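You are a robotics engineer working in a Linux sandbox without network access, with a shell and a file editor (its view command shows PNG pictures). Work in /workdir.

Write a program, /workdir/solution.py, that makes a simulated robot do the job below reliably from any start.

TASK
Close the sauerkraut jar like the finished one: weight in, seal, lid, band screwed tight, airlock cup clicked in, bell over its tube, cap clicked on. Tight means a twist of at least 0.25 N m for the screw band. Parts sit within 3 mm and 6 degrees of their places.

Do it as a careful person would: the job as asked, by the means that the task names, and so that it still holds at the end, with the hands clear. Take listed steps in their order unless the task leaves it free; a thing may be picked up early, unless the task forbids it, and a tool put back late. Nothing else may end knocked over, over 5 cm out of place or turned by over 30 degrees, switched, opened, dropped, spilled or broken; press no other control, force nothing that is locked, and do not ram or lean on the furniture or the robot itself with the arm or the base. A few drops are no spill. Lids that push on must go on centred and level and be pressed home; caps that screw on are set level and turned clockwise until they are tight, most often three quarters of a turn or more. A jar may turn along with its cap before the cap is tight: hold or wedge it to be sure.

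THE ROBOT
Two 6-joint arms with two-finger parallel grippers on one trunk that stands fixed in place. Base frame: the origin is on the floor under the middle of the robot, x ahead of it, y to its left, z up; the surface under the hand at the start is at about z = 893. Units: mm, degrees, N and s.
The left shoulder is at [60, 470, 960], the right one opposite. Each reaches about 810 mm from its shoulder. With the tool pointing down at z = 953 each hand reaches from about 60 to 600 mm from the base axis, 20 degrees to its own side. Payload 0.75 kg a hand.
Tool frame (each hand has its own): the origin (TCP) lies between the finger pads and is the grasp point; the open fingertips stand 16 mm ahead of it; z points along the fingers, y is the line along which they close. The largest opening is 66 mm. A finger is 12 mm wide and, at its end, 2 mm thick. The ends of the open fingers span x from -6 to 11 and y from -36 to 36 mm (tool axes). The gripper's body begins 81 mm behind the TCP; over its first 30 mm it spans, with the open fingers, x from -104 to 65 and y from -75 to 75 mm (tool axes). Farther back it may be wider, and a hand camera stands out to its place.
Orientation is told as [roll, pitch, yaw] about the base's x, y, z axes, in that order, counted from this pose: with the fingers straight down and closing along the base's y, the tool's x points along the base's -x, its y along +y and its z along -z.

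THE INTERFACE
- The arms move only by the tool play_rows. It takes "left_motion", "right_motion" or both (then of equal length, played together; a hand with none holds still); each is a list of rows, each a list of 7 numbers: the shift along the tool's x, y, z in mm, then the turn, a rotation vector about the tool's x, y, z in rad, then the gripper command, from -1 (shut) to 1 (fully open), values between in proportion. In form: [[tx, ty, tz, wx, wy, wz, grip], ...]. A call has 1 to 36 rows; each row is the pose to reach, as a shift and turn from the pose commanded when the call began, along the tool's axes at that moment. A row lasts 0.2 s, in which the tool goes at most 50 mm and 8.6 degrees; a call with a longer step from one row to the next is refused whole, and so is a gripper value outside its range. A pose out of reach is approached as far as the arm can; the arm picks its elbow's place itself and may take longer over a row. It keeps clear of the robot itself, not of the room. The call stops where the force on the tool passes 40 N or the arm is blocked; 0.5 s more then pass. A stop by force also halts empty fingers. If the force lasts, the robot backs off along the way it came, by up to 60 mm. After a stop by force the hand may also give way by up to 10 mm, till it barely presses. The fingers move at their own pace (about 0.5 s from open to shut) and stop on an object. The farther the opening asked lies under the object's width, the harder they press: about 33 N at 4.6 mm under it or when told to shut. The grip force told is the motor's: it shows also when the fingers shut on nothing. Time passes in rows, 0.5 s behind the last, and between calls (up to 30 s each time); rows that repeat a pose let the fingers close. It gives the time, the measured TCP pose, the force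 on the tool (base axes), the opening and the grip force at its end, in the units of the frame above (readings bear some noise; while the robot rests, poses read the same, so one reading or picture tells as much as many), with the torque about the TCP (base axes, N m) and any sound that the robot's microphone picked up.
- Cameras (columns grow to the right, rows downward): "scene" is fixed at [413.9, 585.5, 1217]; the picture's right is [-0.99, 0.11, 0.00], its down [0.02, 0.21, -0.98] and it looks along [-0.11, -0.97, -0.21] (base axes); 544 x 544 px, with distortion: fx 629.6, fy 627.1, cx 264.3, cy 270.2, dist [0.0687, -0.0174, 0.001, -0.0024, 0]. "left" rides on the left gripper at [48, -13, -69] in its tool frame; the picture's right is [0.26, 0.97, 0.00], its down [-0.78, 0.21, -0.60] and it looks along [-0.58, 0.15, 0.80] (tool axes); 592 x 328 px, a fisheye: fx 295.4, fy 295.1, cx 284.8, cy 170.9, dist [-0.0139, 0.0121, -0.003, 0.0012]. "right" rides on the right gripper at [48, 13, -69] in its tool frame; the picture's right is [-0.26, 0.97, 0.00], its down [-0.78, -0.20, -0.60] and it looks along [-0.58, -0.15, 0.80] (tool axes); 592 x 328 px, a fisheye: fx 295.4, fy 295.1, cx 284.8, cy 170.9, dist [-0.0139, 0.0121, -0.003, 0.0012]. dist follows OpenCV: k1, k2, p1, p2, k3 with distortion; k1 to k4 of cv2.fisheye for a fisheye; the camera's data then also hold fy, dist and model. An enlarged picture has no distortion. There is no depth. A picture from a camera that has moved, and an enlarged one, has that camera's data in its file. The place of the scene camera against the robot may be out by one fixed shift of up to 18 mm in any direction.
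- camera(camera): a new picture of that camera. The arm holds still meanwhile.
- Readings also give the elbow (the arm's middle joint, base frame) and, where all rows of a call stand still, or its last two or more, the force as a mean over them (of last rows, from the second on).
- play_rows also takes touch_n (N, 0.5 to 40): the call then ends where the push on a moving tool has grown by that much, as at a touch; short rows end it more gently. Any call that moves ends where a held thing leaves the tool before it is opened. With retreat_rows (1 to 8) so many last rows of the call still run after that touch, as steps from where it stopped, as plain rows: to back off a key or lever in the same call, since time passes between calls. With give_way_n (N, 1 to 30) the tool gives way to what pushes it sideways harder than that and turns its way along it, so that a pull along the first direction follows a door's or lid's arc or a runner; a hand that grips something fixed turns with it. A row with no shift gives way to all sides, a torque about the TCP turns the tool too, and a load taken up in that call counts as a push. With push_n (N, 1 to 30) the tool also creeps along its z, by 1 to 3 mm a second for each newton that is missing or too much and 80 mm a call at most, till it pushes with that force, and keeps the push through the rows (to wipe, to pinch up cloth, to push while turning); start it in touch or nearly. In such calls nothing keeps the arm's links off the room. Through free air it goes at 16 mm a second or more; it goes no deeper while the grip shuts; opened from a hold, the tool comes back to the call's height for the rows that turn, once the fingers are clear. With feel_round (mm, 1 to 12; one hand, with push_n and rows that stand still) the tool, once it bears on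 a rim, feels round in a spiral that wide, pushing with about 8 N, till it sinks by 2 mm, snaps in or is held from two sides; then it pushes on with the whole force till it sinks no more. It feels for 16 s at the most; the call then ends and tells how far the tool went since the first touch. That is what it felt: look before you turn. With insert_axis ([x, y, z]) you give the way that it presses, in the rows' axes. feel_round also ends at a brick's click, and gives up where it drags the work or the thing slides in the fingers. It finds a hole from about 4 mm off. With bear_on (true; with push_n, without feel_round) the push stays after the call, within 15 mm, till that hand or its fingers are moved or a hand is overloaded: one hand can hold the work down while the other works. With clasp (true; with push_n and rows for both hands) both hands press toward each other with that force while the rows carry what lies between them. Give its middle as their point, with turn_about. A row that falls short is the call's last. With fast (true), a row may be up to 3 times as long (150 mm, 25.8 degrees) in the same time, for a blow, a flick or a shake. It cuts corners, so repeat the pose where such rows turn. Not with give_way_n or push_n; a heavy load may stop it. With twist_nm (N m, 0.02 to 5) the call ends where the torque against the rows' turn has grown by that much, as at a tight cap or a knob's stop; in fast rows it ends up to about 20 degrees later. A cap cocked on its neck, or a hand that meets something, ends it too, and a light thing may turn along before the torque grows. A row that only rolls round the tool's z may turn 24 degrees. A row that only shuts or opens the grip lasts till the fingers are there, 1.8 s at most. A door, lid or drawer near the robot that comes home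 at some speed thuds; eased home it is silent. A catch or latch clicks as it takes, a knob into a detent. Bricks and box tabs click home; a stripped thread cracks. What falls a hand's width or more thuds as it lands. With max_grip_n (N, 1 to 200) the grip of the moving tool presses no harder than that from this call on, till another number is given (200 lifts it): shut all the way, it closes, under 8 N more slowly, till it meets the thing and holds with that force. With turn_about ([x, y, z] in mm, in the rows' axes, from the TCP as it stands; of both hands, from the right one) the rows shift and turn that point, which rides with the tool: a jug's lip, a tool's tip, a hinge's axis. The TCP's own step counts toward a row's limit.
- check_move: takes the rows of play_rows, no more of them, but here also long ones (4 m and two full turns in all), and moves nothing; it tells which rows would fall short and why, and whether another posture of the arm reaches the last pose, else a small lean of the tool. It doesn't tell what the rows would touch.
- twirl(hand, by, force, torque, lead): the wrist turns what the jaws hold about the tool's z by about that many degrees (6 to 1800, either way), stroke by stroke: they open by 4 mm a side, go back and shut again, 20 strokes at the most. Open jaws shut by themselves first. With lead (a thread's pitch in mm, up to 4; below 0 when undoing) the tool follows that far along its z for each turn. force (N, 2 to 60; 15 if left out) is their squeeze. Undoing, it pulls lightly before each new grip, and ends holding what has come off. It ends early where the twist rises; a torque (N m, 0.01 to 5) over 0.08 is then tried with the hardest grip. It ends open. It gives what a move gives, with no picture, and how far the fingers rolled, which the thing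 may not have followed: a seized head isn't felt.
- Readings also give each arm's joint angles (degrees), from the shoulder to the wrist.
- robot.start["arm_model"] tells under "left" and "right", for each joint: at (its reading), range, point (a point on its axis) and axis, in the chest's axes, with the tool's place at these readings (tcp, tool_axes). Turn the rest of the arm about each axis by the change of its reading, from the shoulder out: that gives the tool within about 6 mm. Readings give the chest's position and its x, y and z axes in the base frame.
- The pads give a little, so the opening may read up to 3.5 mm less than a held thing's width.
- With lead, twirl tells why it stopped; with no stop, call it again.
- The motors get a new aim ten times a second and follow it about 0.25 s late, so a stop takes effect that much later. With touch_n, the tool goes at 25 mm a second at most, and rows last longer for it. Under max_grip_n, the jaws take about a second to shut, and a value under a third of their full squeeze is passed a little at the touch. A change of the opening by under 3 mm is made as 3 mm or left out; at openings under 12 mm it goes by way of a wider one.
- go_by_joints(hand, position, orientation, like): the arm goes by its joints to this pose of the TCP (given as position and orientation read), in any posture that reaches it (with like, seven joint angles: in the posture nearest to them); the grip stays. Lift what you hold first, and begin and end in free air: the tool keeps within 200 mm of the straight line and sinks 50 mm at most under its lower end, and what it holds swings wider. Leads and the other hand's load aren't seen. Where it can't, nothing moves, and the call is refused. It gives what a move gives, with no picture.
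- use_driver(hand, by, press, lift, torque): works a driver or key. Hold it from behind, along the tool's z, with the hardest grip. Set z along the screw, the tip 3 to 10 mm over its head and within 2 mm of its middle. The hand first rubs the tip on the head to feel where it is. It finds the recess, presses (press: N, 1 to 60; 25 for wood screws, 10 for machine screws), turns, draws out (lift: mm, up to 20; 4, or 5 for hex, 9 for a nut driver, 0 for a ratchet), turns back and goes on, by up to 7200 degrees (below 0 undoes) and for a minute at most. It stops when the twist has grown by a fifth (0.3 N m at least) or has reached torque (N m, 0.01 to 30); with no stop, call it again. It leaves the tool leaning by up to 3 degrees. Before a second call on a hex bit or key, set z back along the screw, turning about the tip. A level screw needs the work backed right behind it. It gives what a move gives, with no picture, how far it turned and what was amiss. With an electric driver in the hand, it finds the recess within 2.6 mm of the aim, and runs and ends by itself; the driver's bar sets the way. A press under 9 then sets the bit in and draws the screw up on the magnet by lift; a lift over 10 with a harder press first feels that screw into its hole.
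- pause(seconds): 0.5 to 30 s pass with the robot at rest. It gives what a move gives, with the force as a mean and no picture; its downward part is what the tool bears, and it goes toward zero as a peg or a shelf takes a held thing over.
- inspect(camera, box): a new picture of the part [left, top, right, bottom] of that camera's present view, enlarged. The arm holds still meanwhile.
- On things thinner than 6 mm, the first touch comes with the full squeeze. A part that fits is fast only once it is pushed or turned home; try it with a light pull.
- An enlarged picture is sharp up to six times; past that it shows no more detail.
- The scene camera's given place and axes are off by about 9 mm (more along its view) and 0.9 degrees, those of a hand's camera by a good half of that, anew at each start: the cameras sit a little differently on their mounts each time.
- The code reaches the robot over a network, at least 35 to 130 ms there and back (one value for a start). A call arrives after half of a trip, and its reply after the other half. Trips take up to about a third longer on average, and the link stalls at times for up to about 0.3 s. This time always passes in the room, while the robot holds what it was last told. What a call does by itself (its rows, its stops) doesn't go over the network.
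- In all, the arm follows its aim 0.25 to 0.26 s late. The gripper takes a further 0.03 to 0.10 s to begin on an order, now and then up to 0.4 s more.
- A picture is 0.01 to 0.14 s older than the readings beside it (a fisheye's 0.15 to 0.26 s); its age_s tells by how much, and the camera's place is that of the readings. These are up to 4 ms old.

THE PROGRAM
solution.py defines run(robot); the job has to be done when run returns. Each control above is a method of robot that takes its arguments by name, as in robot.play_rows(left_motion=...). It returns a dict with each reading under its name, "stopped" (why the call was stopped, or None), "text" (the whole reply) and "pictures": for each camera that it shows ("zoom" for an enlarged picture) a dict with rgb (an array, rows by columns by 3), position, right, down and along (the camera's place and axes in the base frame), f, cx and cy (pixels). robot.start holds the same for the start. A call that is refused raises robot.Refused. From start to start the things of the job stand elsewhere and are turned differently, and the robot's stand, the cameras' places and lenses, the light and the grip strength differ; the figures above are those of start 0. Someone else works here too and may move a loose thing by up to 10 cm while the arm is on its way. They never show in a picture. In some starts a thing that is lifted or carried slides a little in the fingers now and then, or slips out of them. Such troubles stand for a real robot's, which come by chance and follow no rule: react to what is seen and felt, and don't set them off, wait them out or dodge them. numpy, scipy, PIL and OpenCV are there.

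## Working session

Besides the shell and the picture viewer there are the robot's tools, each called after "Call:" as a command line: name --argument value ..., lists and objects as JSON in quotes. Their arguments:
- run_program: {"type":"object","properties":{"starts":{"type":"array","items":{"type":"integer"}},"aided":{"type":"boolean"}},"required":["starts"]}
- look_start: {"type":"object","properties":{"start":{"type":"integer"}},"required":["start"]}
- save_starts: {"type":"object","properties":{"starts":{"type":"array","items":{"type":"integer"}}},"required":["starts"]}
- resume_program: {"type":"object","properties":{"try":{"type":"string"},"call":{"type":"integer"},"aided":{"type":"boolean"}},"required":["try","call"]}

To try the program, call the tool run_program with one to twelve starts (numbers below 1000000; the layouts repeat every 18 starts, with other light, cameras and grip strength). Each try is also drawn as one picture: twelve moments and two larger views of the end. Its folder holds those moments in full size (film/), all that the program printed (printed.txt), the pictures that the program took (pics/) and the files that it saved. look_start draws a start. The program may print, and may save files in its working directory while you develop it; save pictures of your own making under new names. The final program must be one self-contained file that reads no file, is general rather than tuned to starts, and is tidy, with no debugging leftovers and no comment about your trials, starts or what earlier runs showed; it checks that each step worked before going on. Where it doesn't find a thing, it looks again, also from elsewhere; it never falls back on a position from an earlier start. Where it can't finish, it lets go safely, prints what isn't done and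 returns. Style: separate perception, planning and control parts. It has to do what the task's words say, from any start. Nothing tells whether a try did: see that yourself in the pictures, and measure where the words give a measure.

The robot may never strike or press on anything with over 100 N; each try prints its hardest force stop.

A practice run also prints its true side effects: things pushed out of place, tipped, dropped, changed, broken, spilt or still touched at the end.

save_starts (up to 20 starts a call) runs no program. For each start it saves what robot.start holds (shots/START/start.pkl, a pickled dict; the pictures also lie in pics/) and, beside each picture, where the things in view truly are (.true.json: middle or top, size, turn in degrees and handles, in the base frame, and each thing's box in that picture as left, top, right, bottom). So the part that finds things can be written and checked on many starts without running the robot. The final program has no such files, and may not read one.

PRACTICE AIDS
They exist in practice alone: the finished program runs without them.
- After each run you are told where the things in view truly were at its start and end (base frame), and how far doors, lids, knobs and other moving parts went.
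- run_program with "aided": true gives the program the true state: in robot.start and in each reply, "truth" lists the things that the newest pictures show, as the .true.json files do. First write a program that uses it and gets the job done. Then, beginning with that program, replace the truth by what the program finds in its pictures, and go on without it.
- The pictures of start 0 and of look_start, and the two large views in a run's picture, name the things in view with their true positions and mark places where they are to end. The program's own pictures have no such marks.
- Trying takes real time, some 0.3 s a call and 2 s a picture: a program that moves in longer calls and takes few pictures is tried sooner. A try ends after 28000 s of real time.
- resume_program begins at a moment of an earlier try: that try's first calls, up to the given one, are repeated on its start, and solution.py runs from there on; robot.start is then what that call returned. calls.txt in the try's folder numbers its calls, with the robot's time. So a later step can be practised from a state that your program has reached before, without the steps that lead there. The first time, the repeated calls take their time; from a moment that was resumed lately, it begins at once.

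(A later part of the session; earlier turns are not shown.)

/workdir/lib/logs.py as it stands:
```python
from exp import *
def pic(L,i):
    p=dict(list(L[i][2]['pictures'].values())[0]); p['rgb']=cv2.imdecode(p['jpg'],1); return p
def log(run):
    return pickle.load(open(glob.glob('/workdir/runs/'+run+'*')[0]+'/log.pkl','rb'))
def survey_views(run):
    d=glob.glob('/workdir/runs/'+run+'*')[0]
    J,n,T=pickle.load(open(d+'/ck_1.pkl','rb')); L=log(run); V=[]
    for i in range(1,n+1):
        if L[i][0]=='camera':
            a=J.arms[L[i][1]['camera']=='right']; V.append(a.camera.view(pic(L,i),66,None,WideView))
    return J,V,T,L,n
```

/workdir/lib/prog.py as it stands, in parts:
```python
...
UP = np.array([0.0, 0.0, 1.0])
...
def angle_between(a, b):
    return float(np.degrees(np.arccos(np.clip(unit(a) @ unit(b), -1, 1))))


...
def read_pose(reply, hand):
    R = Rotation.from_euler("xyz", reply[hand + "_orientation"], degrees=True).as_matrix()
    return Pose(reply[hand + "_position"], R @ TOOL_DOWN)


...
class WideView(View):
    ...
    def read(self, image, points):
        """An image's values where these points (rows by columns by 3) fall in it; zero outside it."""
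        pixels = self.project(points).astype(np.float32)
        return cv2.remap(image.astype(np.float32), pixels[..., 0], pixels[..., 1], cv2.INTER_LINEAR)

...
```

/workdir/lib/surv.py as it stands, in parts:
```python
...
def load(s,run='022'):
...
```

```bash
cd /workdir && cat st.py; ls runs | tail -60 | tr '\n' ' '; tail -5 runs/049_start122/calls.txt | cut -c1-200; python3 - <<'E'
import json,glob
f=sorted(glob.glob('shots/*/pics/*scene.true.json')+glob.glob('shots/*/*scene*.true.json'))[:1]
print(f)
for x in f: print(open(x).read()[:1500])
E
```

```text
import sys,re; sys.path.insert(0,'/workdir/lib')
from logs import *
part=sys.argv[1]; rows=[]
for pre in sys.argv[2:]:
  for d in sorted(glob.glob('/workdir/runs/'+pre+'*')):
    try: L=pickle.load(open(d+'/log.pkl','rb')); out=open(d+'/out.txt').read()
    except OSError: continue
    if 'restore gap' in out: continue
    for k,m in enumerate(re.finditer(r'\[(\d+)\] lowered %s \S+ \[(.*?)\] (\S+)'%part,out)):
        i=int(m.group(1)); h=L[i][1]['camera']; K=Kinematics(L[0][2],h)
        j=max(q for q in range(i) if L[q][0]=='play_rows'); P=read_pose(L[j][2],h)
        T={NAMES.get(t['name']):t for t in L[i][2].get('truth',[]) or []}
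        if part not in T or 'jar' not in T: continue
        c=T[part]; fail='did not go straight' in out[m.end():m.end()+120]
        rows.append((angle_between(P.R[:,2],-UP),d[-11:],k,h[0],K.solve(P)[1],np.array(c['centre'][:2])-T['jar']['centre'][:2],c['centre'][2]-893,c['tilt'],m.group(2),fail))
for r in sorted(rows,key=lambda r:r[0]):
    if r[2]<2: print('l%2.0f %s #%d %s spare %3.0f true %s z%.0f t%d | %s %s'%(*r[:-1],'FAIL' if r[-1] else ''))
031_start9 032_start10 033_start10 034_start10 035_start10 036_start10 037_start10 038_start10 038_start3 038_start8 038_start9 040_start20 040_start22 040_start24 040_start25 040_start29 040_start35 041_start19 042_start20 043_start20 044_start30 044_start31 044_start32 044_start33 044_start34 044_start40 044_start43 044_start78 045_start36 045_start40 045_start41 045_start43 045_start47 045_start51 045_start53 045_start56 046_start36 046_start38 046_start41 046_start42 046_start52 046_start53 047_start110 047_start112 047_start113 047_start119 047_start121 047_start123 048_start108 048_start109 048_start111 048_start114 048_start115 048_start116 049_start117 049_start118 049_start120 049_start122 049_start124 049_start125 487 785.1 s play_rows
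488 786.5 s play_rows
489 788.5 s play_rows
490 790.3 s play_rows
491 794.1 s play_rows
['shots/0/pics/000_scene.true.json']
{"time_s": 0.0, "things": [{"name": "sauerkraut jar", "centre": [480.0, -112.0, 955.0], "size": [70.0, 70.0, 125.0], "yaw": 111.0, "tilt": 0, "foot_top_z": [893.0, 1018.0], "box": [93, 296, 160, 422]}, {"name": "pickle weight", "centre": [347.0, -34.0, 906.0], "size": [41.0, 41.0, 26.0], "yaw": 177.0, "tilt": 0, "foot_top_z": [893.0, 919.0], "box": [232, 409, 272, 443]}, {"name": "jar seal", "centre": [332.0, -145.0, 898.0], "size": [54.0, 54.0, 10.0], "yaw": -82.0, "tilt": 0, "foot_top_z": [893.0, 902.0], "box": [233, 375, 278, 398]}, {"name": "airlock lid", "centre": [413.0, -291.0, 904.0], "size": [54.0, 54.0, 22.0], "yaw": 121.0, "tilt": 0, "foot_top_z": [893.0, 915.0], "box": [169, 335, 208, 356]}, {"name": "airlock bell", "centre": [407.0, -53.0, 908.0], "size": [21.0, 21.0, 31.0], "yaw": 25.0, "tilt": 0, "foot_top_z": [893.0, 924.0], "box": [184, 399, 204, 434]}, {"name": "screw band", "centre": [455.0, 27.0, 902.0], "size": [62.0, 62.0, 19.0], "yaw": 176.0, "tilt": 0, "foot_top_z": [893.0, 912.0], "box": [107, 438, 178, 493]}, {"name": "airlock cup", "centre": [546.0, -32.0, 910.0], "size": [34.0, 34.0, 65.0], "yaw": 84.0, "tilt": 90, "foot_top_z": [893.0, 927.0], "box": [11, 414, 87, 451]}, {"name": "dust cap", "centre": [414.0, -195.0, 899.0], "size": [40.0, 40.0, 12.0], "yaw": 171.0, "tilt": 0, "foot_top_z": [893.0, 905.0], "box": [171, 363, 204, 385]}, {"name": "airlock stand", "centre": [532.0, 10.0, 903.0], "size": [48.0, 48.0, 21.0], "yaw": 180.0, "tilt": 0, "f
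```

```bash
cd /workdir && grep -n "bell" src/*.py | cut -c1-200
```

```text
src/b_models.py:13:    "bell": [Shape([(0, 0), (10.45, 0), (10.45, 28), (9, 31), (0, 31)], "yellow")],
src/b_models.py:21:SEATS = {"weight": 91.0, "seal": 118.0, "lid": 122.5, "band": 113.5, "cup": 129.3, "bell": 153.0, "cap": 185.0}
src/b_models.py:29:SEAT_PLAY = {"weight": (6, 10), "seal": (4.5, 12), "lid": (4.5, 12), "band": (4.5, 7), "cup": (4.5, 7), "bell": (8, 14),
src/b_models.py:31:# Through the cup's wall the bell has no colour.
src/b_models.py:32:SUNK_BELL = [Shape(SHAPES["bell"][0].corners, "glass")]
src/b_models.py:56:           "bell": ("yellow", 17, 13), "lid": ("black", 16, 12), "stand": ("wood", 14, 26), "jar": ("kraut", 55, 38),
src/c_perception.py:587:                                if part not in ("weight", "bell", without)]
src/c_perception.py:650:        fit = self.measure(view, name, Body(SUNK_BELL if name == "bell" else SHAPES[name], seat), 3)
src/d_planning.py:225:    "bell": Hold(20.9, 12, [21], range(0, 49, 6)),
src/d_planning.py:238:    "bell": [Hold(20.9, 12, [16], range(54, 67, 6))],
src/f_task.py:260:                ("bell over the tube", self.put_on, "bell"), ("cap clicked on", self.click_on, "cap")]
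src/f_task.py:371:        arm.settle(way[-1], arm.load.base, tolerance=0.9 if name == "bell" else 1.5, tries=3, height=0.6)
src/f_task.py:376:        if offset[2] > 3.5 or np.hypot(*offset[:2]) > (2.5 if name == "bell" else 5) or held.tilt() > 7:
```

```bash
cd /workdir && cat > t_end.py <<'E'
import sys; sys.path.insert(0,'/workdir/lib')
from logs import *
for d in sorted(glob.glob('/workdir/runs/0[234]*')):
    try: L=pickle.load(open(d+'/log.pkl','rb'))
    except Exception: continue
    last={}
    for e in L:
        T={NAMES.get(t['name']):t for t in (e[2].get('truth') or [])} if isinstance(e[2],dict) else {}
        if 'bell' in T and 'cup' in T and abs(T['bell']['centre'][2]-1061)<3: last['bell']=(np.array(T['bell']['centre'])-T['cup']['centre'],T['bell']['tilt'],T['cup']['tilt'], np.array(T['bell']['centre'])-T['jar']['centre'] if 'jar' in T else None)
        if 'weight' in T and 'jar' in T and abs(T['weight']['centre'][2]-996)<4: last['weight']=(np.array(T['weight']['centre'])-T['jar']['centre'],T['weight']['tilt'])
    if 'bell' in last: print(d[-12:], 'bell',last['bell'], 'weight', last.get('weight'))
E
python3 t_end.py; sed -n 335,420p src/f_task.py
```

```text
s/021_start3 bell (array([ 2., -1.,  6.]), 0, 0, array([  1.,  -1., 106.])) weight (array([-1., -2., 41.]), 0)
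s/030_start1 bell (array([ 0., -1.,  6.]), 0, 0, array([ -1.,  -1., 106.])) weight (array([ 2.,  0., 41.]), 0)
s/031_start0 bell (array([ 0., -1.,  6.]), 0, 0, array([ -1.,   0., 106.])) weight (array([ 0.,  1., 41.]), 0)
s/031_start5 bell (array([-1.,  1.,  6.]), 0, 0, array([  0.,   1., 106.])) weight (array([-2.,  0., 41.]), 0)
s/031_start8 bell (array([0., 1., 6.]), 0, 0, array([  0.,   0., 106.])) weight (array([ 0.,  2., 41.]), 0)
/038_start10 bell (array([-1.,  1.,  6.]), 0, 0, array([ -2.,   1., 106.])) weight (array([ 0., -2., 41.]), 0)
s/038_start3 bell (array([2., 1., 6.]), 0, 0, array([  1.,   1., 106.])) weight (array([-1.,  0., 41.]), 0)
s/038_start8 bell (array([0., 2., 6.]), 0, 0, array([ -1.,   2., 106.])) weight (array([ 0., -2., 41.]), 0)
s/038_start9 bell (array([ 0., -1.,  6.]), 0, 0, array([  0.,  -1., 106.])) weight (array([ 1.,  0., 41.]), 0)
/040_start20 bell (array([-1.,  0.,  6.]), 0, 0, array([ -1.,   0., 106.])) weight (array([-1.,  1., 41.]), 0)
/040_start29 bell (array([-1.,  0.,  6.]), 0, 0, array([ -1.,   1., 106.])) weight (array([ 1.,  1., 41.]), 0)
/040_start35 bell (array([-3.,  2.,  6.]), 0, 0, array([ -3.,   1., 106.])) weight (array([ 0.,  0., 41.]), 0)
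/044_start30 bell (array([-2., -1.,  6.]), 0, 0, array([ -1.,  -1., 106.])) weight (array([-1.,  0., 41.]), 0)
/044_start31 bell (array([1., 0., 6.]), 0, 0, array([  1.,   0., 106.])) weight (array([-1.,  1., 41.]), 0)
/044_start32 bell (array([1., 0., 6.]), 1, 0, array([  1.,   0., 106.])) weight (array([ 1.,  1., 41.]), 0)
/044_start33 bell (array([-1.,  2.,  6.]), 0, 0, array([  0.,   2., 106.])) weight (array([ 0.,  1., 41.]), 0)
/044_start34 bell (array([0., 1., 6.]), 1, 0, array([  0.,   0., 106.])) weight (array([ 1.,  0., 41.]), 0)
/044_start78 bell (array([2., 1., 6.]), 0, 0, array([  1.,   2., 106.])) weight (array([ 1.,  2., 41.]), 0)
/045_start40 bell (array([ 1., -2.,  6.]), 0, 0, array([  1.,  -1., 106.])) weight (array([-1.,  1., 41.]), 0)
/045_start43 bell (array([-1.,  1.,  6.]), 0, 0, array([ -1.,   1., 106.])) weight (array([ 0., -1., 41.]), 0)
/045_start47 bell (array([ 3., -2.,  6.]), 0, 0, array([  3.,  -3., 106.])) weight (array([ 2.,  0., 41.]), 0)
/045_start51 bell (array([-2.,  0.,  6.]), 0, 0, array([ -2.,   1., 106.])) weight (array([ 0.,  1., 41.]), 0)
/045_start53 bell (array([-2.,  2.,  6.]), 0, 0, array([ -3.,   1., 106.])) weight (array([ 2., -1., 41.]), 0)
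/045_start56 bell (array([-2.,  2.,  6.]), 6, 0, array([ -2.,   1., 106.])) weight (array([ 0., -1., 41.]), 0)
/046_start36 bell (array([3., 1., 6.]), 0, 0, array([  2.,   0., 106.])) weight (array([-1.,  0., 41.]), 0)
/046_start38 bell (array([0., 0., 6.]), 0, 0, array([ -1.,   0., 106.])) weight (array([-1.,  1., 41.]), 0)
/046_start41 bell (array([0., 2., 6.]), 0, 0, array([  0.,   2., 106.])) weight (array([-1., -1., 41.]), 0)
/046_start42 bell (array([ 0., -1.,  6.]), 0, 0, array([  0.,   0., 106.])) weight (array([ 0., -1., 41.]), 0)
/046_start52 bell (array([1., 0., 6.]), 0, 0, array([  1.,   0., 106.])) weight (array([-1.,  0., 41.]), 0)
/046_start53 bell (array([0., 0., 6.]), 0, 0, array([ -1.,   0., 106.])) weight (array([-1.,  0., 41.]), 0)
            self.set_aside(arm)
        self.search(name)
        grasps = plan_grasps(self.space, self.arms, name, True)
        if not grasps or grasps[0][0] > 32:
            for cost, grasp, pose in plan_stagings(self.space, self.arms, name)[:1]:
                trace("staging", name, cost, grasps[:1] and grasps[0][0], grasp.arm.hand, angle_between(pose.R[:, 2], -UP), pose.p)
                if not grasps or cost + 6 < grasps[0][0]:
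                    self.pick(name, grasp)
                    self.put_down(grasp.arm, pose)
                    self.aim(grasp.arm, name, 8)
                    grasps = plan_grasps(self.space, self.arms, name, True)
        if not grasps:
            self.space.margin = max(self.space.margin - 1.5, -2)
            self.lose(name, self.bodies[name])
            raise Trouble("there is no way to take the %s" % name)
        grasp, self.space.margin = grasps[0][1], Space.MARGIN
        trace("grasp", name, grasps[0][0], grasp.arm.hand, angle_between(grasp.relative.R[:, 2], -UP))
        self.pick(name, grasp)
        return grasp.arm

    def set_on(self, arm, name):
        """Lower the held part onto the jar and let it go there; returns the jar as the arm saw it last."""
        settings = plan_settings(self.space, arm.kinematics, arm.load, arm.pose.R, arm.width)
        if not settings:
            self.set_aside(arm)
            raise Trouble("the %s can't be brought to the jar in this grip" % name)
        axes = settings[0][1]
        self.take_over(arm)
        self.travel(arm, plan_lookout(self.space, arm, axes))
        jar = self.aim(arm, "jar", 8)
        self.travel(arm, load_pose(arm.load, axes, jar.point(jar.height + 20)))
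        self.check_load(arm)
        self.slide(arm, load_pose(arm.load, axes, jar.point(jar.height + 8)), speed=6)
        jar = self.aim(arm, "jar", before=jar)
        height, way = self.line_up(arm, axes, jar)
        self.slide(arm, *way, speed=3)
        arm.settle(way[-1], arm.load.base, tolerance=0.9 if name == "bell" else 1.5, tries=3, height=0.6)
        self.check_load(arm)
        held = arm.load.carried(arm.pose)
        offset = held.base - jar.point(height)
        trace("lowered", name, height, offset, held.tilt())
        if offset[2] > 3.5 or np.hypot(*offset[:2]) > (2.5 if name == "bell" else 5) or held.tilt() > 7:
            self.misses[name, arm.hand].append(offset)
            self.slide(arm, arm.pose.shifted((jar.point(jar.height + 28) - held.base)[2] * UP), speed=6)
            raise Trouble("the %s did not go straight down" % name)
        if height <= RESTS[name] + 1:
            self.slide(arm, arm.pose.shifted((jar.point(RESTS[name] - 2.5) - held.base)[2] * UP), speed=2)
        elif offset[2] < -2:
            self.slide(arm, arm.pose.shifted(-offset[2] * UP), speed=2)
        self.scene.add_to_jar(name, RESTS[name])
        self.let_go(arm, arm.width + self.RELEASE, rise=12)
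        return jar

    def line_up(self, arm, axes, jar):
        """Bring the load to the start of its way onto the jar; returns the height where that ends, and its poses."""
        for _ in range(4):
            height = release_height(jar, arm.load, axes, arm.width + self.RELEASE, arm.held)
            entry = plan_entry(self.space, arm, axes, jar, height, self.misses[arm.held, arm.hand])
            if not entry:
                break
            first, *way = entry
            self.slide(arm, first, speed=4)
            arm.settle(first, arm.load.base, tolerance=0.5, height=1.0 if len(way) > 1 else 0.3)
            trace("lined up", arm.held, arm.pose.apply(arm.load.base) - first.apply(arm.load.base))
            if not self.check_load(arm):
                return height, way
        self.slide(arm, arm.pose.shifted(20 * UP), speed=6)
        raise Trouble("the %s has shifted in the fingers" % arm.held)

    def sights_of_jar(self):
        """Go to places that overlook the jar's top; at each, yield the arm and the jar as that sees it."""
        jar = self.bodies["jar"]
        for arm, pose in plan_overlooks(self.space, self.arms, jar.point(jar.height - 10))[:2]:
            self.take_over(arm)
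            self.travel(arm, pose)
            yield arm, self.aim(arm, "jar", 8)

    def check_seat(self, name, sights):
        """See that a part lies in its place on the jar. If no sight shows that, it counts as a loose thing again."""
        scene, best = self.scene, Fit(SHAPES[name], self.bodies["jar"].base)
        for arm, jar in sights:
            fit = scene.find_on_jar(arm.look_at(Body(SHAPES[name], jar.point(scene.fitted[name] + 2)), 10), name, jar)
            trace("seat", name, fit.base - jar.point(SEATS[name]), fit.tilt(), fit.support, fit.score, fit.seen)
            if seated(name, fit, jar):
                if name in SNUG:
                    scene.add_to_jar(name, max((fit.base - jar.base)[2], SEATS[name]))
```

```bash
cd /workdir && cat > t_bell.py <<'E'
import sys,re; sys.path.insert(0,'/workdir/lib')
from logs import *
for pre in sys.argv[1:]:
 for d in sorted(glob.glob('/workdir/runs/'+pre+'*')):
    try: L=pickle.load(open(d+'/log.pkl','rb')); out=open(d+'/out.txt').read()
    except Exception: continue
    ms=list(re.finditer(r'\[(\d+)\] lowered bell (\S+) \[(.*?)\] (\S+)',out))
    if not ms: continue
    m=ms[-1]; i=int(m.group(1))
    if i>=len(L): continue
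    try:
        h=L[i][1]['camera']
    except Exception: continue
    j=max(q for q in range(i) if L[q][0]=='play_rows'); P=read_pose(L[j][2],h)
    seq=[]
    for k in range(i-6,len(L)):
        e=L[k]
        T={NAMES.get(t['name']):t for t in (e[2].get('truth') or [])} if isinstance(e[2],dict) else {}
        if 'bell' in T and 'cup' in T:
            o=np.array(T['bell']['centre'])-T['cup']['centre']
            s='(%d,%d,%d t%d)'%(*o,T['bell']['tilt'])
            if not seq or seq[-1][1]!=s: seq.append((k-i,s))
    print(d[-11:],h[0],'lean %.0f'%angle_between(P.R[:,2],-UP),'z',np.round(P.R[:2,2],2),'y',np.round(P.R[:2,1],1),'h',m.group(2)[:5],'est',m.group(3),'\n      ',' '.join('%d:%s'%s for s in seq[:9]))
E
python3 t_bell.py 03 04
```

```text
038_start10 l lean 29 z [ 0.28 -0.4 ] y [0.8 0.6] h 175.8 est -0.57  0.3  -0.08 
       -6:(-1,1,52 t0) -5:(0,0,53 t0) -3:(0,0,32 t0) -2:(0,1,31 t0) -1:(0,1,30 t1) 1:(0,1,6 t0) 29:(-1,2,6 t0) 31:(-1,1,6 t0) 47:(-1,2,6 t0)
/038_start3 l lean 42 z [ 0.47 -0.47] y [0.7 0.7] h 175.3 est  0.63  0.22 -0.1  
       -6:(0,0,52 t0) -5:(0,1,52 t0) -4:(0,0,52 t0) -3:(2,1,30 t0) -2:(1,2,29 t0) -1:(1,0,29 t0) 0:(0,0,29 t0) 1:(1,1,6 t0) 29:(1,0,6 t1)
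/038_start8 l lean 23 z [ 0.27 -0.28] y [0.7 0.7] h 175.3 est -0.32  1.42 -3.22 
       -6:(1,1,52 t0) -4:(1,0,30 t0) -3:(1,1,29 t0) -2:(0,1,29 t0) -1:(0,2,25 t1) 1:(0,1,6 t0) 2:(0,3,6 t0) 53:(1,3,6 t1) 54:(0,3,6 t1)
/038_start9 l lean 25 z [ 0.31 -0.3 ] y [0.7 0.7] h 173.8 est -0.52  0.13  0.42 
       -6:(0,-1,52 t0) -5:(0,0,52 t0) -3:(0,-1,26 t0) -2:(-1,0,27 t0) -1:(0,-1,28 t0) 1:(0,-1,6 t0) 46:(0,0,6 t0) 48:(0,-1,6 t0) 49:(0,0,6 t0)
040_start20 l lean 26 z [ 0.29 -0.33] y [0.7 0.7] h 174.8 est  0.73 -0.    1.25 
       -6:(-2,1,52 t1) -3:(-2,1,53 t1) -2:(-2,0,30 t0) -1:(-1,1,30 t1) 1:(-1,0,6 t0) 32:(-1,1,6 t0) 34:(-1,0,6 t0) 48:(0,1,6 t2) 49:(-1,0,6 t2)
040_start29 l lean 31 z [ 0.36 -0.37] y [0.7 0.7] h 174.3 est -0.25  0.87  0.63 
       -6:(1,0,51 t0) -5:(0,1,51 t0) -3:(1,-2,28 t1) -2:(1,-1,29 t0) -1:(0,1,28 t0) 1:(1,1,6 t0) 38:(0,0,6 t1) 41:(-2,2,6 t0) 49:(-1,0,6 t0)
040_start35 r lean 43 z [0.43 0.53] y [-0.8  0.6] h 174.8 est  0.27 -0.15  0.62 
       -6:(-1,-2,51 t0) -4:(-1,-2,48 t0) -3:(-1,-1,51 t0) -1:(-1,-1,28 t0) 1:(-1,-2,6 t0) 37:(-1,-3,6 t0) 46:(-3,1,6 t0) 52:(-3,2,6 t0) 53:(-3,1,6 t0)
044_start30 l lean 47 z [ 0.49 -0.54] y [0.7 0.7] h 174.3 est -0.17 -0.13  0.59 
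       -6:(1,1,50 t1) -5:(1,0,51 t1) -3:(-2,-1,27 t0) -2:(0,-1,29 t1) 1:(0,-1,6 t0) 35:(-1,-1,6 t0) 36:(0,-1,6 t0) 37:(-1,-1,6 t1) 38:(-2,-1,6 t0)
044_start31 l lean 27 z [ 0.32 -0.32] y [0.7 0.7] h 174.8 est 0.23 0.74 0.05 
       -6:(0,1,50 t1) -4:(-1,-1,28 t0) -3:(-1,-1,29 t0) -2:(2,0,29 t0) -1:(1,0,28 t0) 1:(1,0,6 t0) 64:(0,0,6 t0) 68:(1,0,6 t0) 85:(0,0,6 t0)
044_start32 l lean 24 z [ 0.29 -0.29] y [0.7 0.7] h 175.3 est -0.26 -0.23  1.52 
       -6:(-2,-2,51 t1) -4:(1,-2,27 t0) -3:(0,0,27 t1) -2:(0,-1,31 t0) 1:(0,-1,6 t0) 36:(0,-1,6 t1) 37:(0,0,6 t1) 55:(1,0,6 t1) 57:(1,-1,6 t1)
044_start33 r lean 48 z [0.57 0.48] y [-0.6  0.8] h 174.3 est -0.44  0.53 -0.42 
       -6:(0,1,51 t1) -5:(0,0,51 t0) -3:(3,1,27 t0) -2:(-1,2,27 t1) -1:(0,1,28 t0) 1:(-1,1,6 t1) 2:(-1,1,6 t0) 29:(-1,2,6 t0) 45:(-1,1,6 t0)
044_start34 r lean 43 z [0.42 0.55] y [-0.8  0.6] h 174.8 est -0.23  0.05 -0.93 
       -6:(-2,0,50 t0) -5:(-1,0,50 t1) -3:(-2,1,29 t1) -2:(-1,0,27 t0) 1:(-1,0,6 t0) 34:(-1,0,6 t1) 35:(0,1,6 t1)
044_start78 r lean 24 z [0.27 0.3 ] y [-0.7  0.7] h 175.3 est 0.08 0.14 0.6  
       -6:(1,1,50 t0) -3:(2,1,28 t0) -2:(1,0,28 t0) -1:(1,1,29 t0) 1:(2,1,6 t1) 2:(1,1,6 t0) 51:(2,1,6 t0) 52:(2,2,6 t0) 53:(1,1,6 t0)
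045_start40 l lean 24 z [ 0.28 -0.29] y [0.7 0.7] h 173.8 est -0.38 -0.37  0.6  
       -6:(0,0,49 t0) -5:(0,0,52 t0) -3:(-1,2,27 t0) -2:(-2,0,28 t0) -1:(0,-1,28 t0) 1:(0,-1,6 t0) 57:(0,0,6 t0) 59:(-1,0,6 t0) 60:(0,-1,6 t0)
045_start43 l lean 26 z [ 0.29 -0.32] y [0.7 0.7] h 175.8 est  0.08  0.01 -0.5  
       -6:(-1,1,53 t0) -5:(-2,1,53 t1) -3:(-1,0,50 t0) -1:(-1,1,29 t0) 1:(-1,1,6 t0) 32:(-1,0,6 t0) 33:(-1,1,6 t0) 35:(-1,0,6 t0) 36:(-1,1,6 t0)
045_start47 l lean 31 z [ 0.36 -0.38] y [0.7 0.7] h 174.3 est  0.35 -0.25  0.96 
       -6:(1,0,51 t0) -5:(0,1,50 t0) -4:(-1,0,50 t1) -3:(0,0,51 t0) -1:(0,0,29 t0) 1:(1,0,6 t0) 40:(1,-1,6 t0) 42:(1,0,6 t0) 43:(2,-1,6 t0)
045_start51 r lean 24 z [0.31 0.27] y [-0.6  0.8] h 174.8 est -0.12  0.29  0.45 
       -6:(-2,-1,52 t1) -5:(-1,0,53 t1) -2:(-2,1,28 t0) -1:(-1,-1,29 t1) 1:(-1,-1,6 t0) 31:(-2,0,6 t0) 33:(-1,-1,6 t0) 34:(-2,0,6 t0) 53:(-1,0,6 t0)
045_start53 r lean 49 z [0.47 0.59] y [-0.8  0.6] h 175.3 est  0.64 -0.28 -0.58 
       -6:(-1,1,51 t1) -5:(1,0,51 t1) -4:(0,0,51 t0) -2:(1,1,29 t0) -1:(1,0,29 t0) 1:(1,0,6 t0) 33:(1,-1,6 t1) 36:(1,0,6 t1) 37:(-3,2,6 t0)
045_start56 l lean 26 z [ 0.29 -0.33] y [0.6 0.8] h 175.3 est -0.13 -0.83 -0.12 
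       -6:(-2,0,53 t0) -5:(-2,1,54 t0) -4:(-1,0,52 t0) -1:(-1,-1,29 t0) 1:(-1,-1,6 t0) 33:(-1,0,6 t0) 36:(-2,-1,6 t0) 49:(-1,0,6 t1) 52:(-1,-1,6 t2)
046_start36 r lean 48 z [0.54 0.51] y [-0.7  0.7] h 174.8 est  0.17 -0.5  -1.07 
       -6:(-2,1,65 t1) -5:(1,1,57 t0) -3:(0,1,52 t0) -1:(1,0,28 t1) 0:(1,1,28 t1) 1:(1,1,6 t1) 2:(1,1,6 t0) 33:(1,0,6 t0) 35:(1,1,6 t0)
046_start38 l lean 43 z [ 0.45 -0.51] y [0.7 0.7] h 174.8 est 0.18 0.74 0.06 
       -6:(-1,0,51 t1) -4:(-2,-1,29 t0) -3:(-1,-1,26 t1) -2:(1,0,29 t1) -1:(0,1,28 t1) 1:(0,0,6 t1) 2:(0,0,6 t0) 28:(-1,-1,6 t1) 29:(0,1,6 t0)
046_start41 r lean 47 z [0.36 0.64] y [-0.9  0.5] h 175.8 est -0.29 -0.31  0.18 
       -6:(0,0,49 t1) -4:(2,-1,27 t0) -3:(1,0,28 t1) -1:(0,0,28 t1) 1:(0,1,6 t0) 34:(0,1,6 t1) 35:(0,2,6 t0) 54:(-1,1,6 t0) 55:(0,1,6 t0)
046_start42 r lean 24 z [0.28 0.31] y [-0.7  0.7] h 175.3 est  0.61  0.02 -0.37 
       -6:(2,1,55 t0) -4:(1,0,50 t0) -3:(0,-1,50 t0) -1:(0,-1,28 t0) 1:(0,-1,6 t0) 29:(0,-1,6 t1) 30:(0,-1,6 t0) 50:(0,-2,6 t0) 51:(0,-1,6 t0)
046_start52 r lean 49 z [0.47 0.59] y [-0.8  0.6] h 174.8 est -0.05  0.3   0.58 
       -6:(1,0,51 t0) -4:(1,0,50 t0) -3:(0,0,50 t0) -1:(0,0,29 t0) 1:(1,0,6 t0) 35:(0,1,6 t0) 37:(0,0,6 t0) 38:(1,0,6 t0) 53:(0,0,6 t0)
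046_start53 r lean 48 z [0.37 0.65] y [-0.9  0.5] h 175.8 est  0.59 -0.5  -0.2  
       -6:(1,2,48 t1) -5:(0,0,51 t1) -4:(0,0,52 t1) -3:(-1,1,28 t1) -2:(-1,1,29 t1) -1:(0,0,29 t1) 1:(0,0,6 t0) 29:(1,0,6 t0) 31:(0,0,6 t1)
```

```bash
cd /workdir && sed -n 195,420p src/d_planning.py
```

```text
        if angle_between(along, -UP) < 55:
            pose = Pose(place - eye - along * (place[2] - eye[2] - OVERHEAD) / along[2], axes)
            sight_line = place + np.linspace(0.2, 1, 16)[:, None] * (pose.p + eye - place)
            cost = posture_cost(space, arm.kinematics, [pose], FULL_OPENING, ()) + 0.3 * angle_between(along, -UP)
            found.append((cost + max(25 - space.distance(sight_line), 0) + 0.01 * arm.pose.gap(pose)[0], arm, pose))
    for _, arm, pose in cheapest(found):
        if all(np.linalg.norm(pose.p - other.p) > 110 for _, other in chosen):
            chosen.append((arm, pose))
    return chosen


# ---------------------------------------------------------------- grasps

class Hold:
    """How a part is taken: its width there, the squeeze (N), the places along its axis and the tool's leans.

    A hold aside from the axis takes a ring by its wall."""

    def __init__(self, width, squeeze, places, leans, aside=0.0, play=14.0):
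        self.width, self.squeeze, self.places, self.leans, self.aside = width, squeeze, places, leans, aside
        self.opening = min(FULL_OPENING, width + play)


# For standing parts the place is the height of the fingertips; for lying ones the lean is toward the foot.
STANDING_HOLDS = {
    "weight": Hold(14.5, 25, [14], range(0, 37, 6)),
    "seal": Hold(8.6, 12, [3], range(0, 43, 6), aside=22.7),
    "lid": Hold(21.8, 20, [11], range(0, 49, 6)),
    "band": Hold(62.2, 25, [5], range(0, 49, 6)),
    "cup": Hold(34.0, 12, [48], range(0, 49, 6)),
    "bell": Hold(20.9, 12, [21], range(0, 49, 6)),
    "cap": Hold(39.8, 14, [3], range(0, 43, 6)),
}
LYING_HOLDS = {"cup": Hold(34.0, 12, [45, 35, 55], range(0, 49, 12))}
# Holds that serve only to shift a part on the table.
SHIFTING_HOLDS = {
    "weight": [Hold(14.5, 25, [14], range(42, 61, 6))],
    "lid": [Hold(21.8, 20, [11], range(54, 61, 6))],
    "seal": [Hold(8.6, 12, [5], range(45, 55, 3), aside=22.7)],
    "band": [Hold(62.2, 25, [9, 13], range(48, 64, 2))],
    "cap": [Hold(39.8, 14, [3], (48,)), Hold(39.8, 14, [7], range(48, 58, 3))],
    "cup": [Hold(34.0, 12, [40, 28, 55], range(-48, 0, 12)), Hold(34.0, 12, [58], range(-24, 37, 12), play=8),
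            Hold(10.0, 20, [7.5], range(-48, 0, 12), play=9)],
    "bell": [Hold(20.9, 12, [16], range(54, 67, 6))],
}
TIP_CORNERS = np.array([(8.2, 0, 16), (-1.8, 0, 16)])
STAND_OFF = np.array([8.0, 0.0, -46.0])
CLOSE_OFF, CLOSE_OPENING = 0.45, 44.0


def resting_frame(body):
    """A frame at the foot of a thing at rest; it turns with a thing that lies and tilts with one that stands askew."""
    return Pose(body.base, spin(UP, heading_of(body.axis)) if body.lies() else shortest_turn(UP, body.axis))


def at_rest(body, table):
    """A body as it settles on the table under where it is."""
    axis, height = (unit(body.axis * (1, 1, 0)), body.radius) if body.lies() else (UP, body.height / 2)
    return Body(body.shapes, np.r_[body.middle()[:2], table + height] - body.height / 2 * axis, axis)


def lowest_tip(axes):
    """The corner of the shut fingertips that is lowest with these tool axes."""
    return TIP_CORNERS[np.argmin(TIP_CORNERS @ axes[2])]


def upright_grasp(body, height, axes, aside=0.0):
    """The tool's pose for taking a standing part with these axes and the fingertips at this height."""
    pose = Pose(-axes @ (PAD + (0, aside, 0)), axes)
    return resting_frame(body) @ pose.shifted((height - pose.apply(lowest_tip(axes))[2]) * UP)


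def grasp_groups(body, hold, outward):
    """Lists of (cost, pose) for taking a part; within a list it sits alike in the fingers."""
    for (rank, place), lean, side in itertools.product(enumerate(hold.places), hold.leans, (0, 180)):
        if body.lies():
            axes = tool_axes(heading_of(-body.axis), lean, side)
            pose = Pose(body.point(place) - axes @ (PAD - (0, 0, 1)), axes)
            if body.distance(pose.apply(FINGER_POINTS + (0, hold.width / 2 + 1, 0))).min() > 0.8:
                yield [(2 * rank + 0.1 * abs(abs(lean) - 24) + 0.2 * abs(roll),
                        pose.turned(spin(body.axis, roll), body.base)) for roll in range(-40, 41, 8)]
        else:
            for aside in {hold.aside, -hold.aside}:
                yield [(2 * rank + 0.25 * lean + 0.04 * abs(swing) + side / 18,
                        upright_grasp(body, place, tool_axes(outward + swing, lean, side), aside))
                       for swing in (-7, 7, *range(-120, 121, 15))]


def stand_off(pose, share=1.0):
    """The pose from which the tool comes to a grasp, with the part in view."""
    return pose @ Pose(share * STAND_OFF)


def load_pose(load, axes, foot):
    """The tool's pose, with axes near these, that has a load upright with its foot at a point."""
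    axes = shortest_turn(axes @ load.axis, UP) @ axes
    return Pose(foot - axes @ load.base, axes)


def plan_settings(space, kinematics, load, axes, opening):
    """(cost, axes) for the headings in which a load, held with these tool axes, can be set on the jar."""
    jar, found = space.bodies["jar"], []
    axes = load_pose(load, axes, jar.base).R
    outward = heading_of(jar.base - kinematics.shoulder) - heading_of(axes[:, 2] - 0.01 * axes[:, 0])
    for swing in range(-75, 76, 15):
        pose = load_pose(load, spin(UP, outward + swing) @ axes, jar.point(jar.height - 12))
        cost = posture_cost(space, kinematics, [pose, pose.shifted(40 * UP)], opening, ("jar",), load)
        found.append((cost + 0.05 * abs(swing), pose.R))
    return cheapest(found)


def plan_lookout(space, arm, axes):
    """A pose near the one for setting the load on, from which the camera has a good view of the jar's top."""
    jar, found = space.bodies["jar"], []
    points = jar.upper_part().hull()
    points = points[points[:, 2] > jar.base[2] + jar.height - 30]
    above, sideways = load_pose(arm.load, axes, jar.point(jar.height + 24)), unit(axes[:, 1] * (1, 1, 0))
    for pitch, back, aside in itertools.product((0, 15, 30), (0, 30, 60), (0, -36, 36)):
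        pose = above.turned(spin(sideways, pitch), above.apply(arm.load.base))
        pose = pose.shifted(back * np.cross(UP, sideways) + aside * sideways)
        hiders = [Blocks(pose, both_fingers(FINGER_BLOCK, arm.width)), arm.load.carried(pose)]
        cost = 40 * max(0.8 - arm.camera.share_in_sight(pose, points, hiders), 0) + 0.12 * pitch + 0.05 * (back + abs(aside))
        found.append((cost + posture_cost(space, arm.kinematics, [pose], arm.width, (), arm.load), pose))
    return next((pose for _, pose in cheapest(found)), above)


def release_height(jar, load, axes, opening, name):
    """The lowest height of a load's foot at which the opened fingers are still clear of the jar."""
    fingers, height = np.concatenate(both_fingers(FINGER_POINTS, opening)), jar.height + 2
    lowest = RESTS[name] + DROPS.get(name, 0) + 1
    while height > lowest and jar.distance(load_pose(load, axes, jar.point(height - 0.5)).apply(fingers)).min() > 1.5:
        height -= 0.5
    return height


# Ways onto the jar, as steps: the shift toward the part's low edge, its height over the jar's top, and its tilt.
STRAIGHT_IN = ((0, 3, 0),)
# Band and cap have little play. The low edge is hooked over the rim below, which centres the part as it swings level.
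HOOKED_IN = {"band": ((3.5, -7, 7), (3.5, -13.5, 7), (-1.5, -15, 6), (-1.5, -18, 3), (0, -21, 0)),
             "cap": ((6, 3, 14), (6, 1, 14), (-2.5, 0, 12), (-2.5, -3, 6), (-1, -6, 1))}
AIM_SHIFTS = (0, -1.5, 1.5, -3, 3)


def plan_entry(space, arm, axes, jar, height, misses):
    """Poses that lead the load from just over the jar down to a height; None if the arm can't take them.

    After misses (how far off it went), the aim is shifted along the line of sight, where pictures tell least."""
    found, hinge = [], unit(axes[:, 1] * (1, 1, 0))
    ahead = np.cross(hinge, UP)
    centre = jar.base + (AIM_SHIFTS[len(misses) % len(AIM_SHIFTS)] * np.sign(misses[0] @ ahead) * ahead if misses else 0)
    for side in (1, -1) if arm.held in HOOKED_IN else (1,):
        poses = []
        for shift, over, tilt in (*HOOKED_IN.get(arm.held, STRAIGHT_IN), (0, height - jar.height, 0)):
            foot = centre + (jar.height + over) * UP + side * shift * ahead
            poses.append(load_pose(arm.load, axes, foot).turned(spin(hinge, side * tilt), foot))
        found.append((posture_cost(space, arm.kinematics, [poses[0], poses[-1]], arm.width, ("jar",), arm.load), poses))
    found = cheapest(found)
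    return found[len(misses) % len(found)][1] if found else None


class Grasp:
    """A way to take a part, kept in the part's resting frame."""

    def __init__(self, arm, hold, body, pose):
        self.arm, self.hold, self.body, self.relative = arm, hold, body, resting_frame(body).inverse() @ pose

    def pose(self, body):
        return resting_frame(body) @ self.relative

    def skew(self, load):
        """How far (degrees) the part has turned in the fingers."""
        return angle_between(self.pose(self.body).R @ load.axis, self.body.axis)


def grasp_cost(space, kinematics, pose, hold, name):
    poses, target = [pose, stand_off(pose), stand_off(pose, CLOSE_OFF), lifted(kinematics, pose, 20)], (name,)
    openings = [hold.opening, FULL_OPENING, max(hold.opening, CLOSE_OPENING), hold.width]
    if pose.p[2] > space.scene.table + 80:
        fingers, target = pose.apply(np.concatenate(both_fingers(FINGER_POINTS, hold.opening))), (name, "jar")
        if space.bodies["jar"].distance(fingers).min() < 0.5:
            return np.inf
    return posture_cost(space, kinematics, poses, openings, target)


def onward_cost(space, arm, load, axes, opening):
    """The cost of setting a load on the jar. The tilt of a clear one can't be told if the camera sees it end-on."""
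    slant = angle_between(load.axis, load.middle() - arm.camera.mount.p)
    end_on = max(45 - min(slant, 180 - slant), 0) * load.shapes[0].clear
    return next((cost + 0.8 * end_on for cost, _ in plan_settings(space, arm.kinematics, load, axes, opening)), np.inf)


def plan_grasps(space, arms, name, for_jar):
    """(cost, grasp) for the ways to take a part, either to set it on the jar or just to shift it."""
    body, found = space.bodies[name], []
    holds = [(LYING_HOLDS if body.lies() else STANDING_HOLDS)[name]] + ([] if for_jar else SHIFTING_HOLDS.get(name, []))
    for arm, hold in itertools.product(arms, holds):
        kinematics = arm.kinematics
        for group in grasp_groups(body, hold, heading_of(body.base - kinematics.shoulder)):
            cost, pose = best_of(group, functools.partial(grasp_cost, space, kinematics, hold=hold, name=name))
            if pose:
                if for_jar:
                    cost += onward_cost(space, arm, body.carried(pose.inverse()), pose.R, hold.opening)
                found.append((cost, Grasp(arm, hold, body, pose)))
    return cheapest(found)


def spread_out(spots, costs, count, apart):
    """The indices of the cheapest spots that lie some way apart."""
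    taken = []
    for k in np.argsort(costs):
        if len(taken) < count and all(np.linalg.norm(spots[k] - spots[other]) > apart for other in taken):
            taken.append(k)
    return taken


def plan_landings(space, name, grasp):
    """(cost, body, pose) for handy places on the table where a part taken with this grasp can be put down."""
    body, kinematics, found = at_rest(grasp.body, space.scene.table), grasp.arm.kinematics, []
    spots, room = space.spots(footprint(body) + 16, (name,))
    costs = (0.3 * np.maximum(75 - room, 0) + 0.01 * np.linalg.norm(spots - body.base, axis=1)
             + 0.08 * np.abs(np.linalg.norm((spots - kinematics.shoulder)[:, :2], axis=1) - 450))
    for k in spread_out(spots, costs, 10, 35):
        outward = heading_of(spots[k] - kinematics.shoulder) - heading_of(body.base - kinematics.shoulder)
        options = []
        for swing in range(-180, 180, 30):
            move = Pose().turned(spin(UP, outward + swing), body.middle()).shifted((spots[k] - body.middle()) * (1, 1, 0))
```

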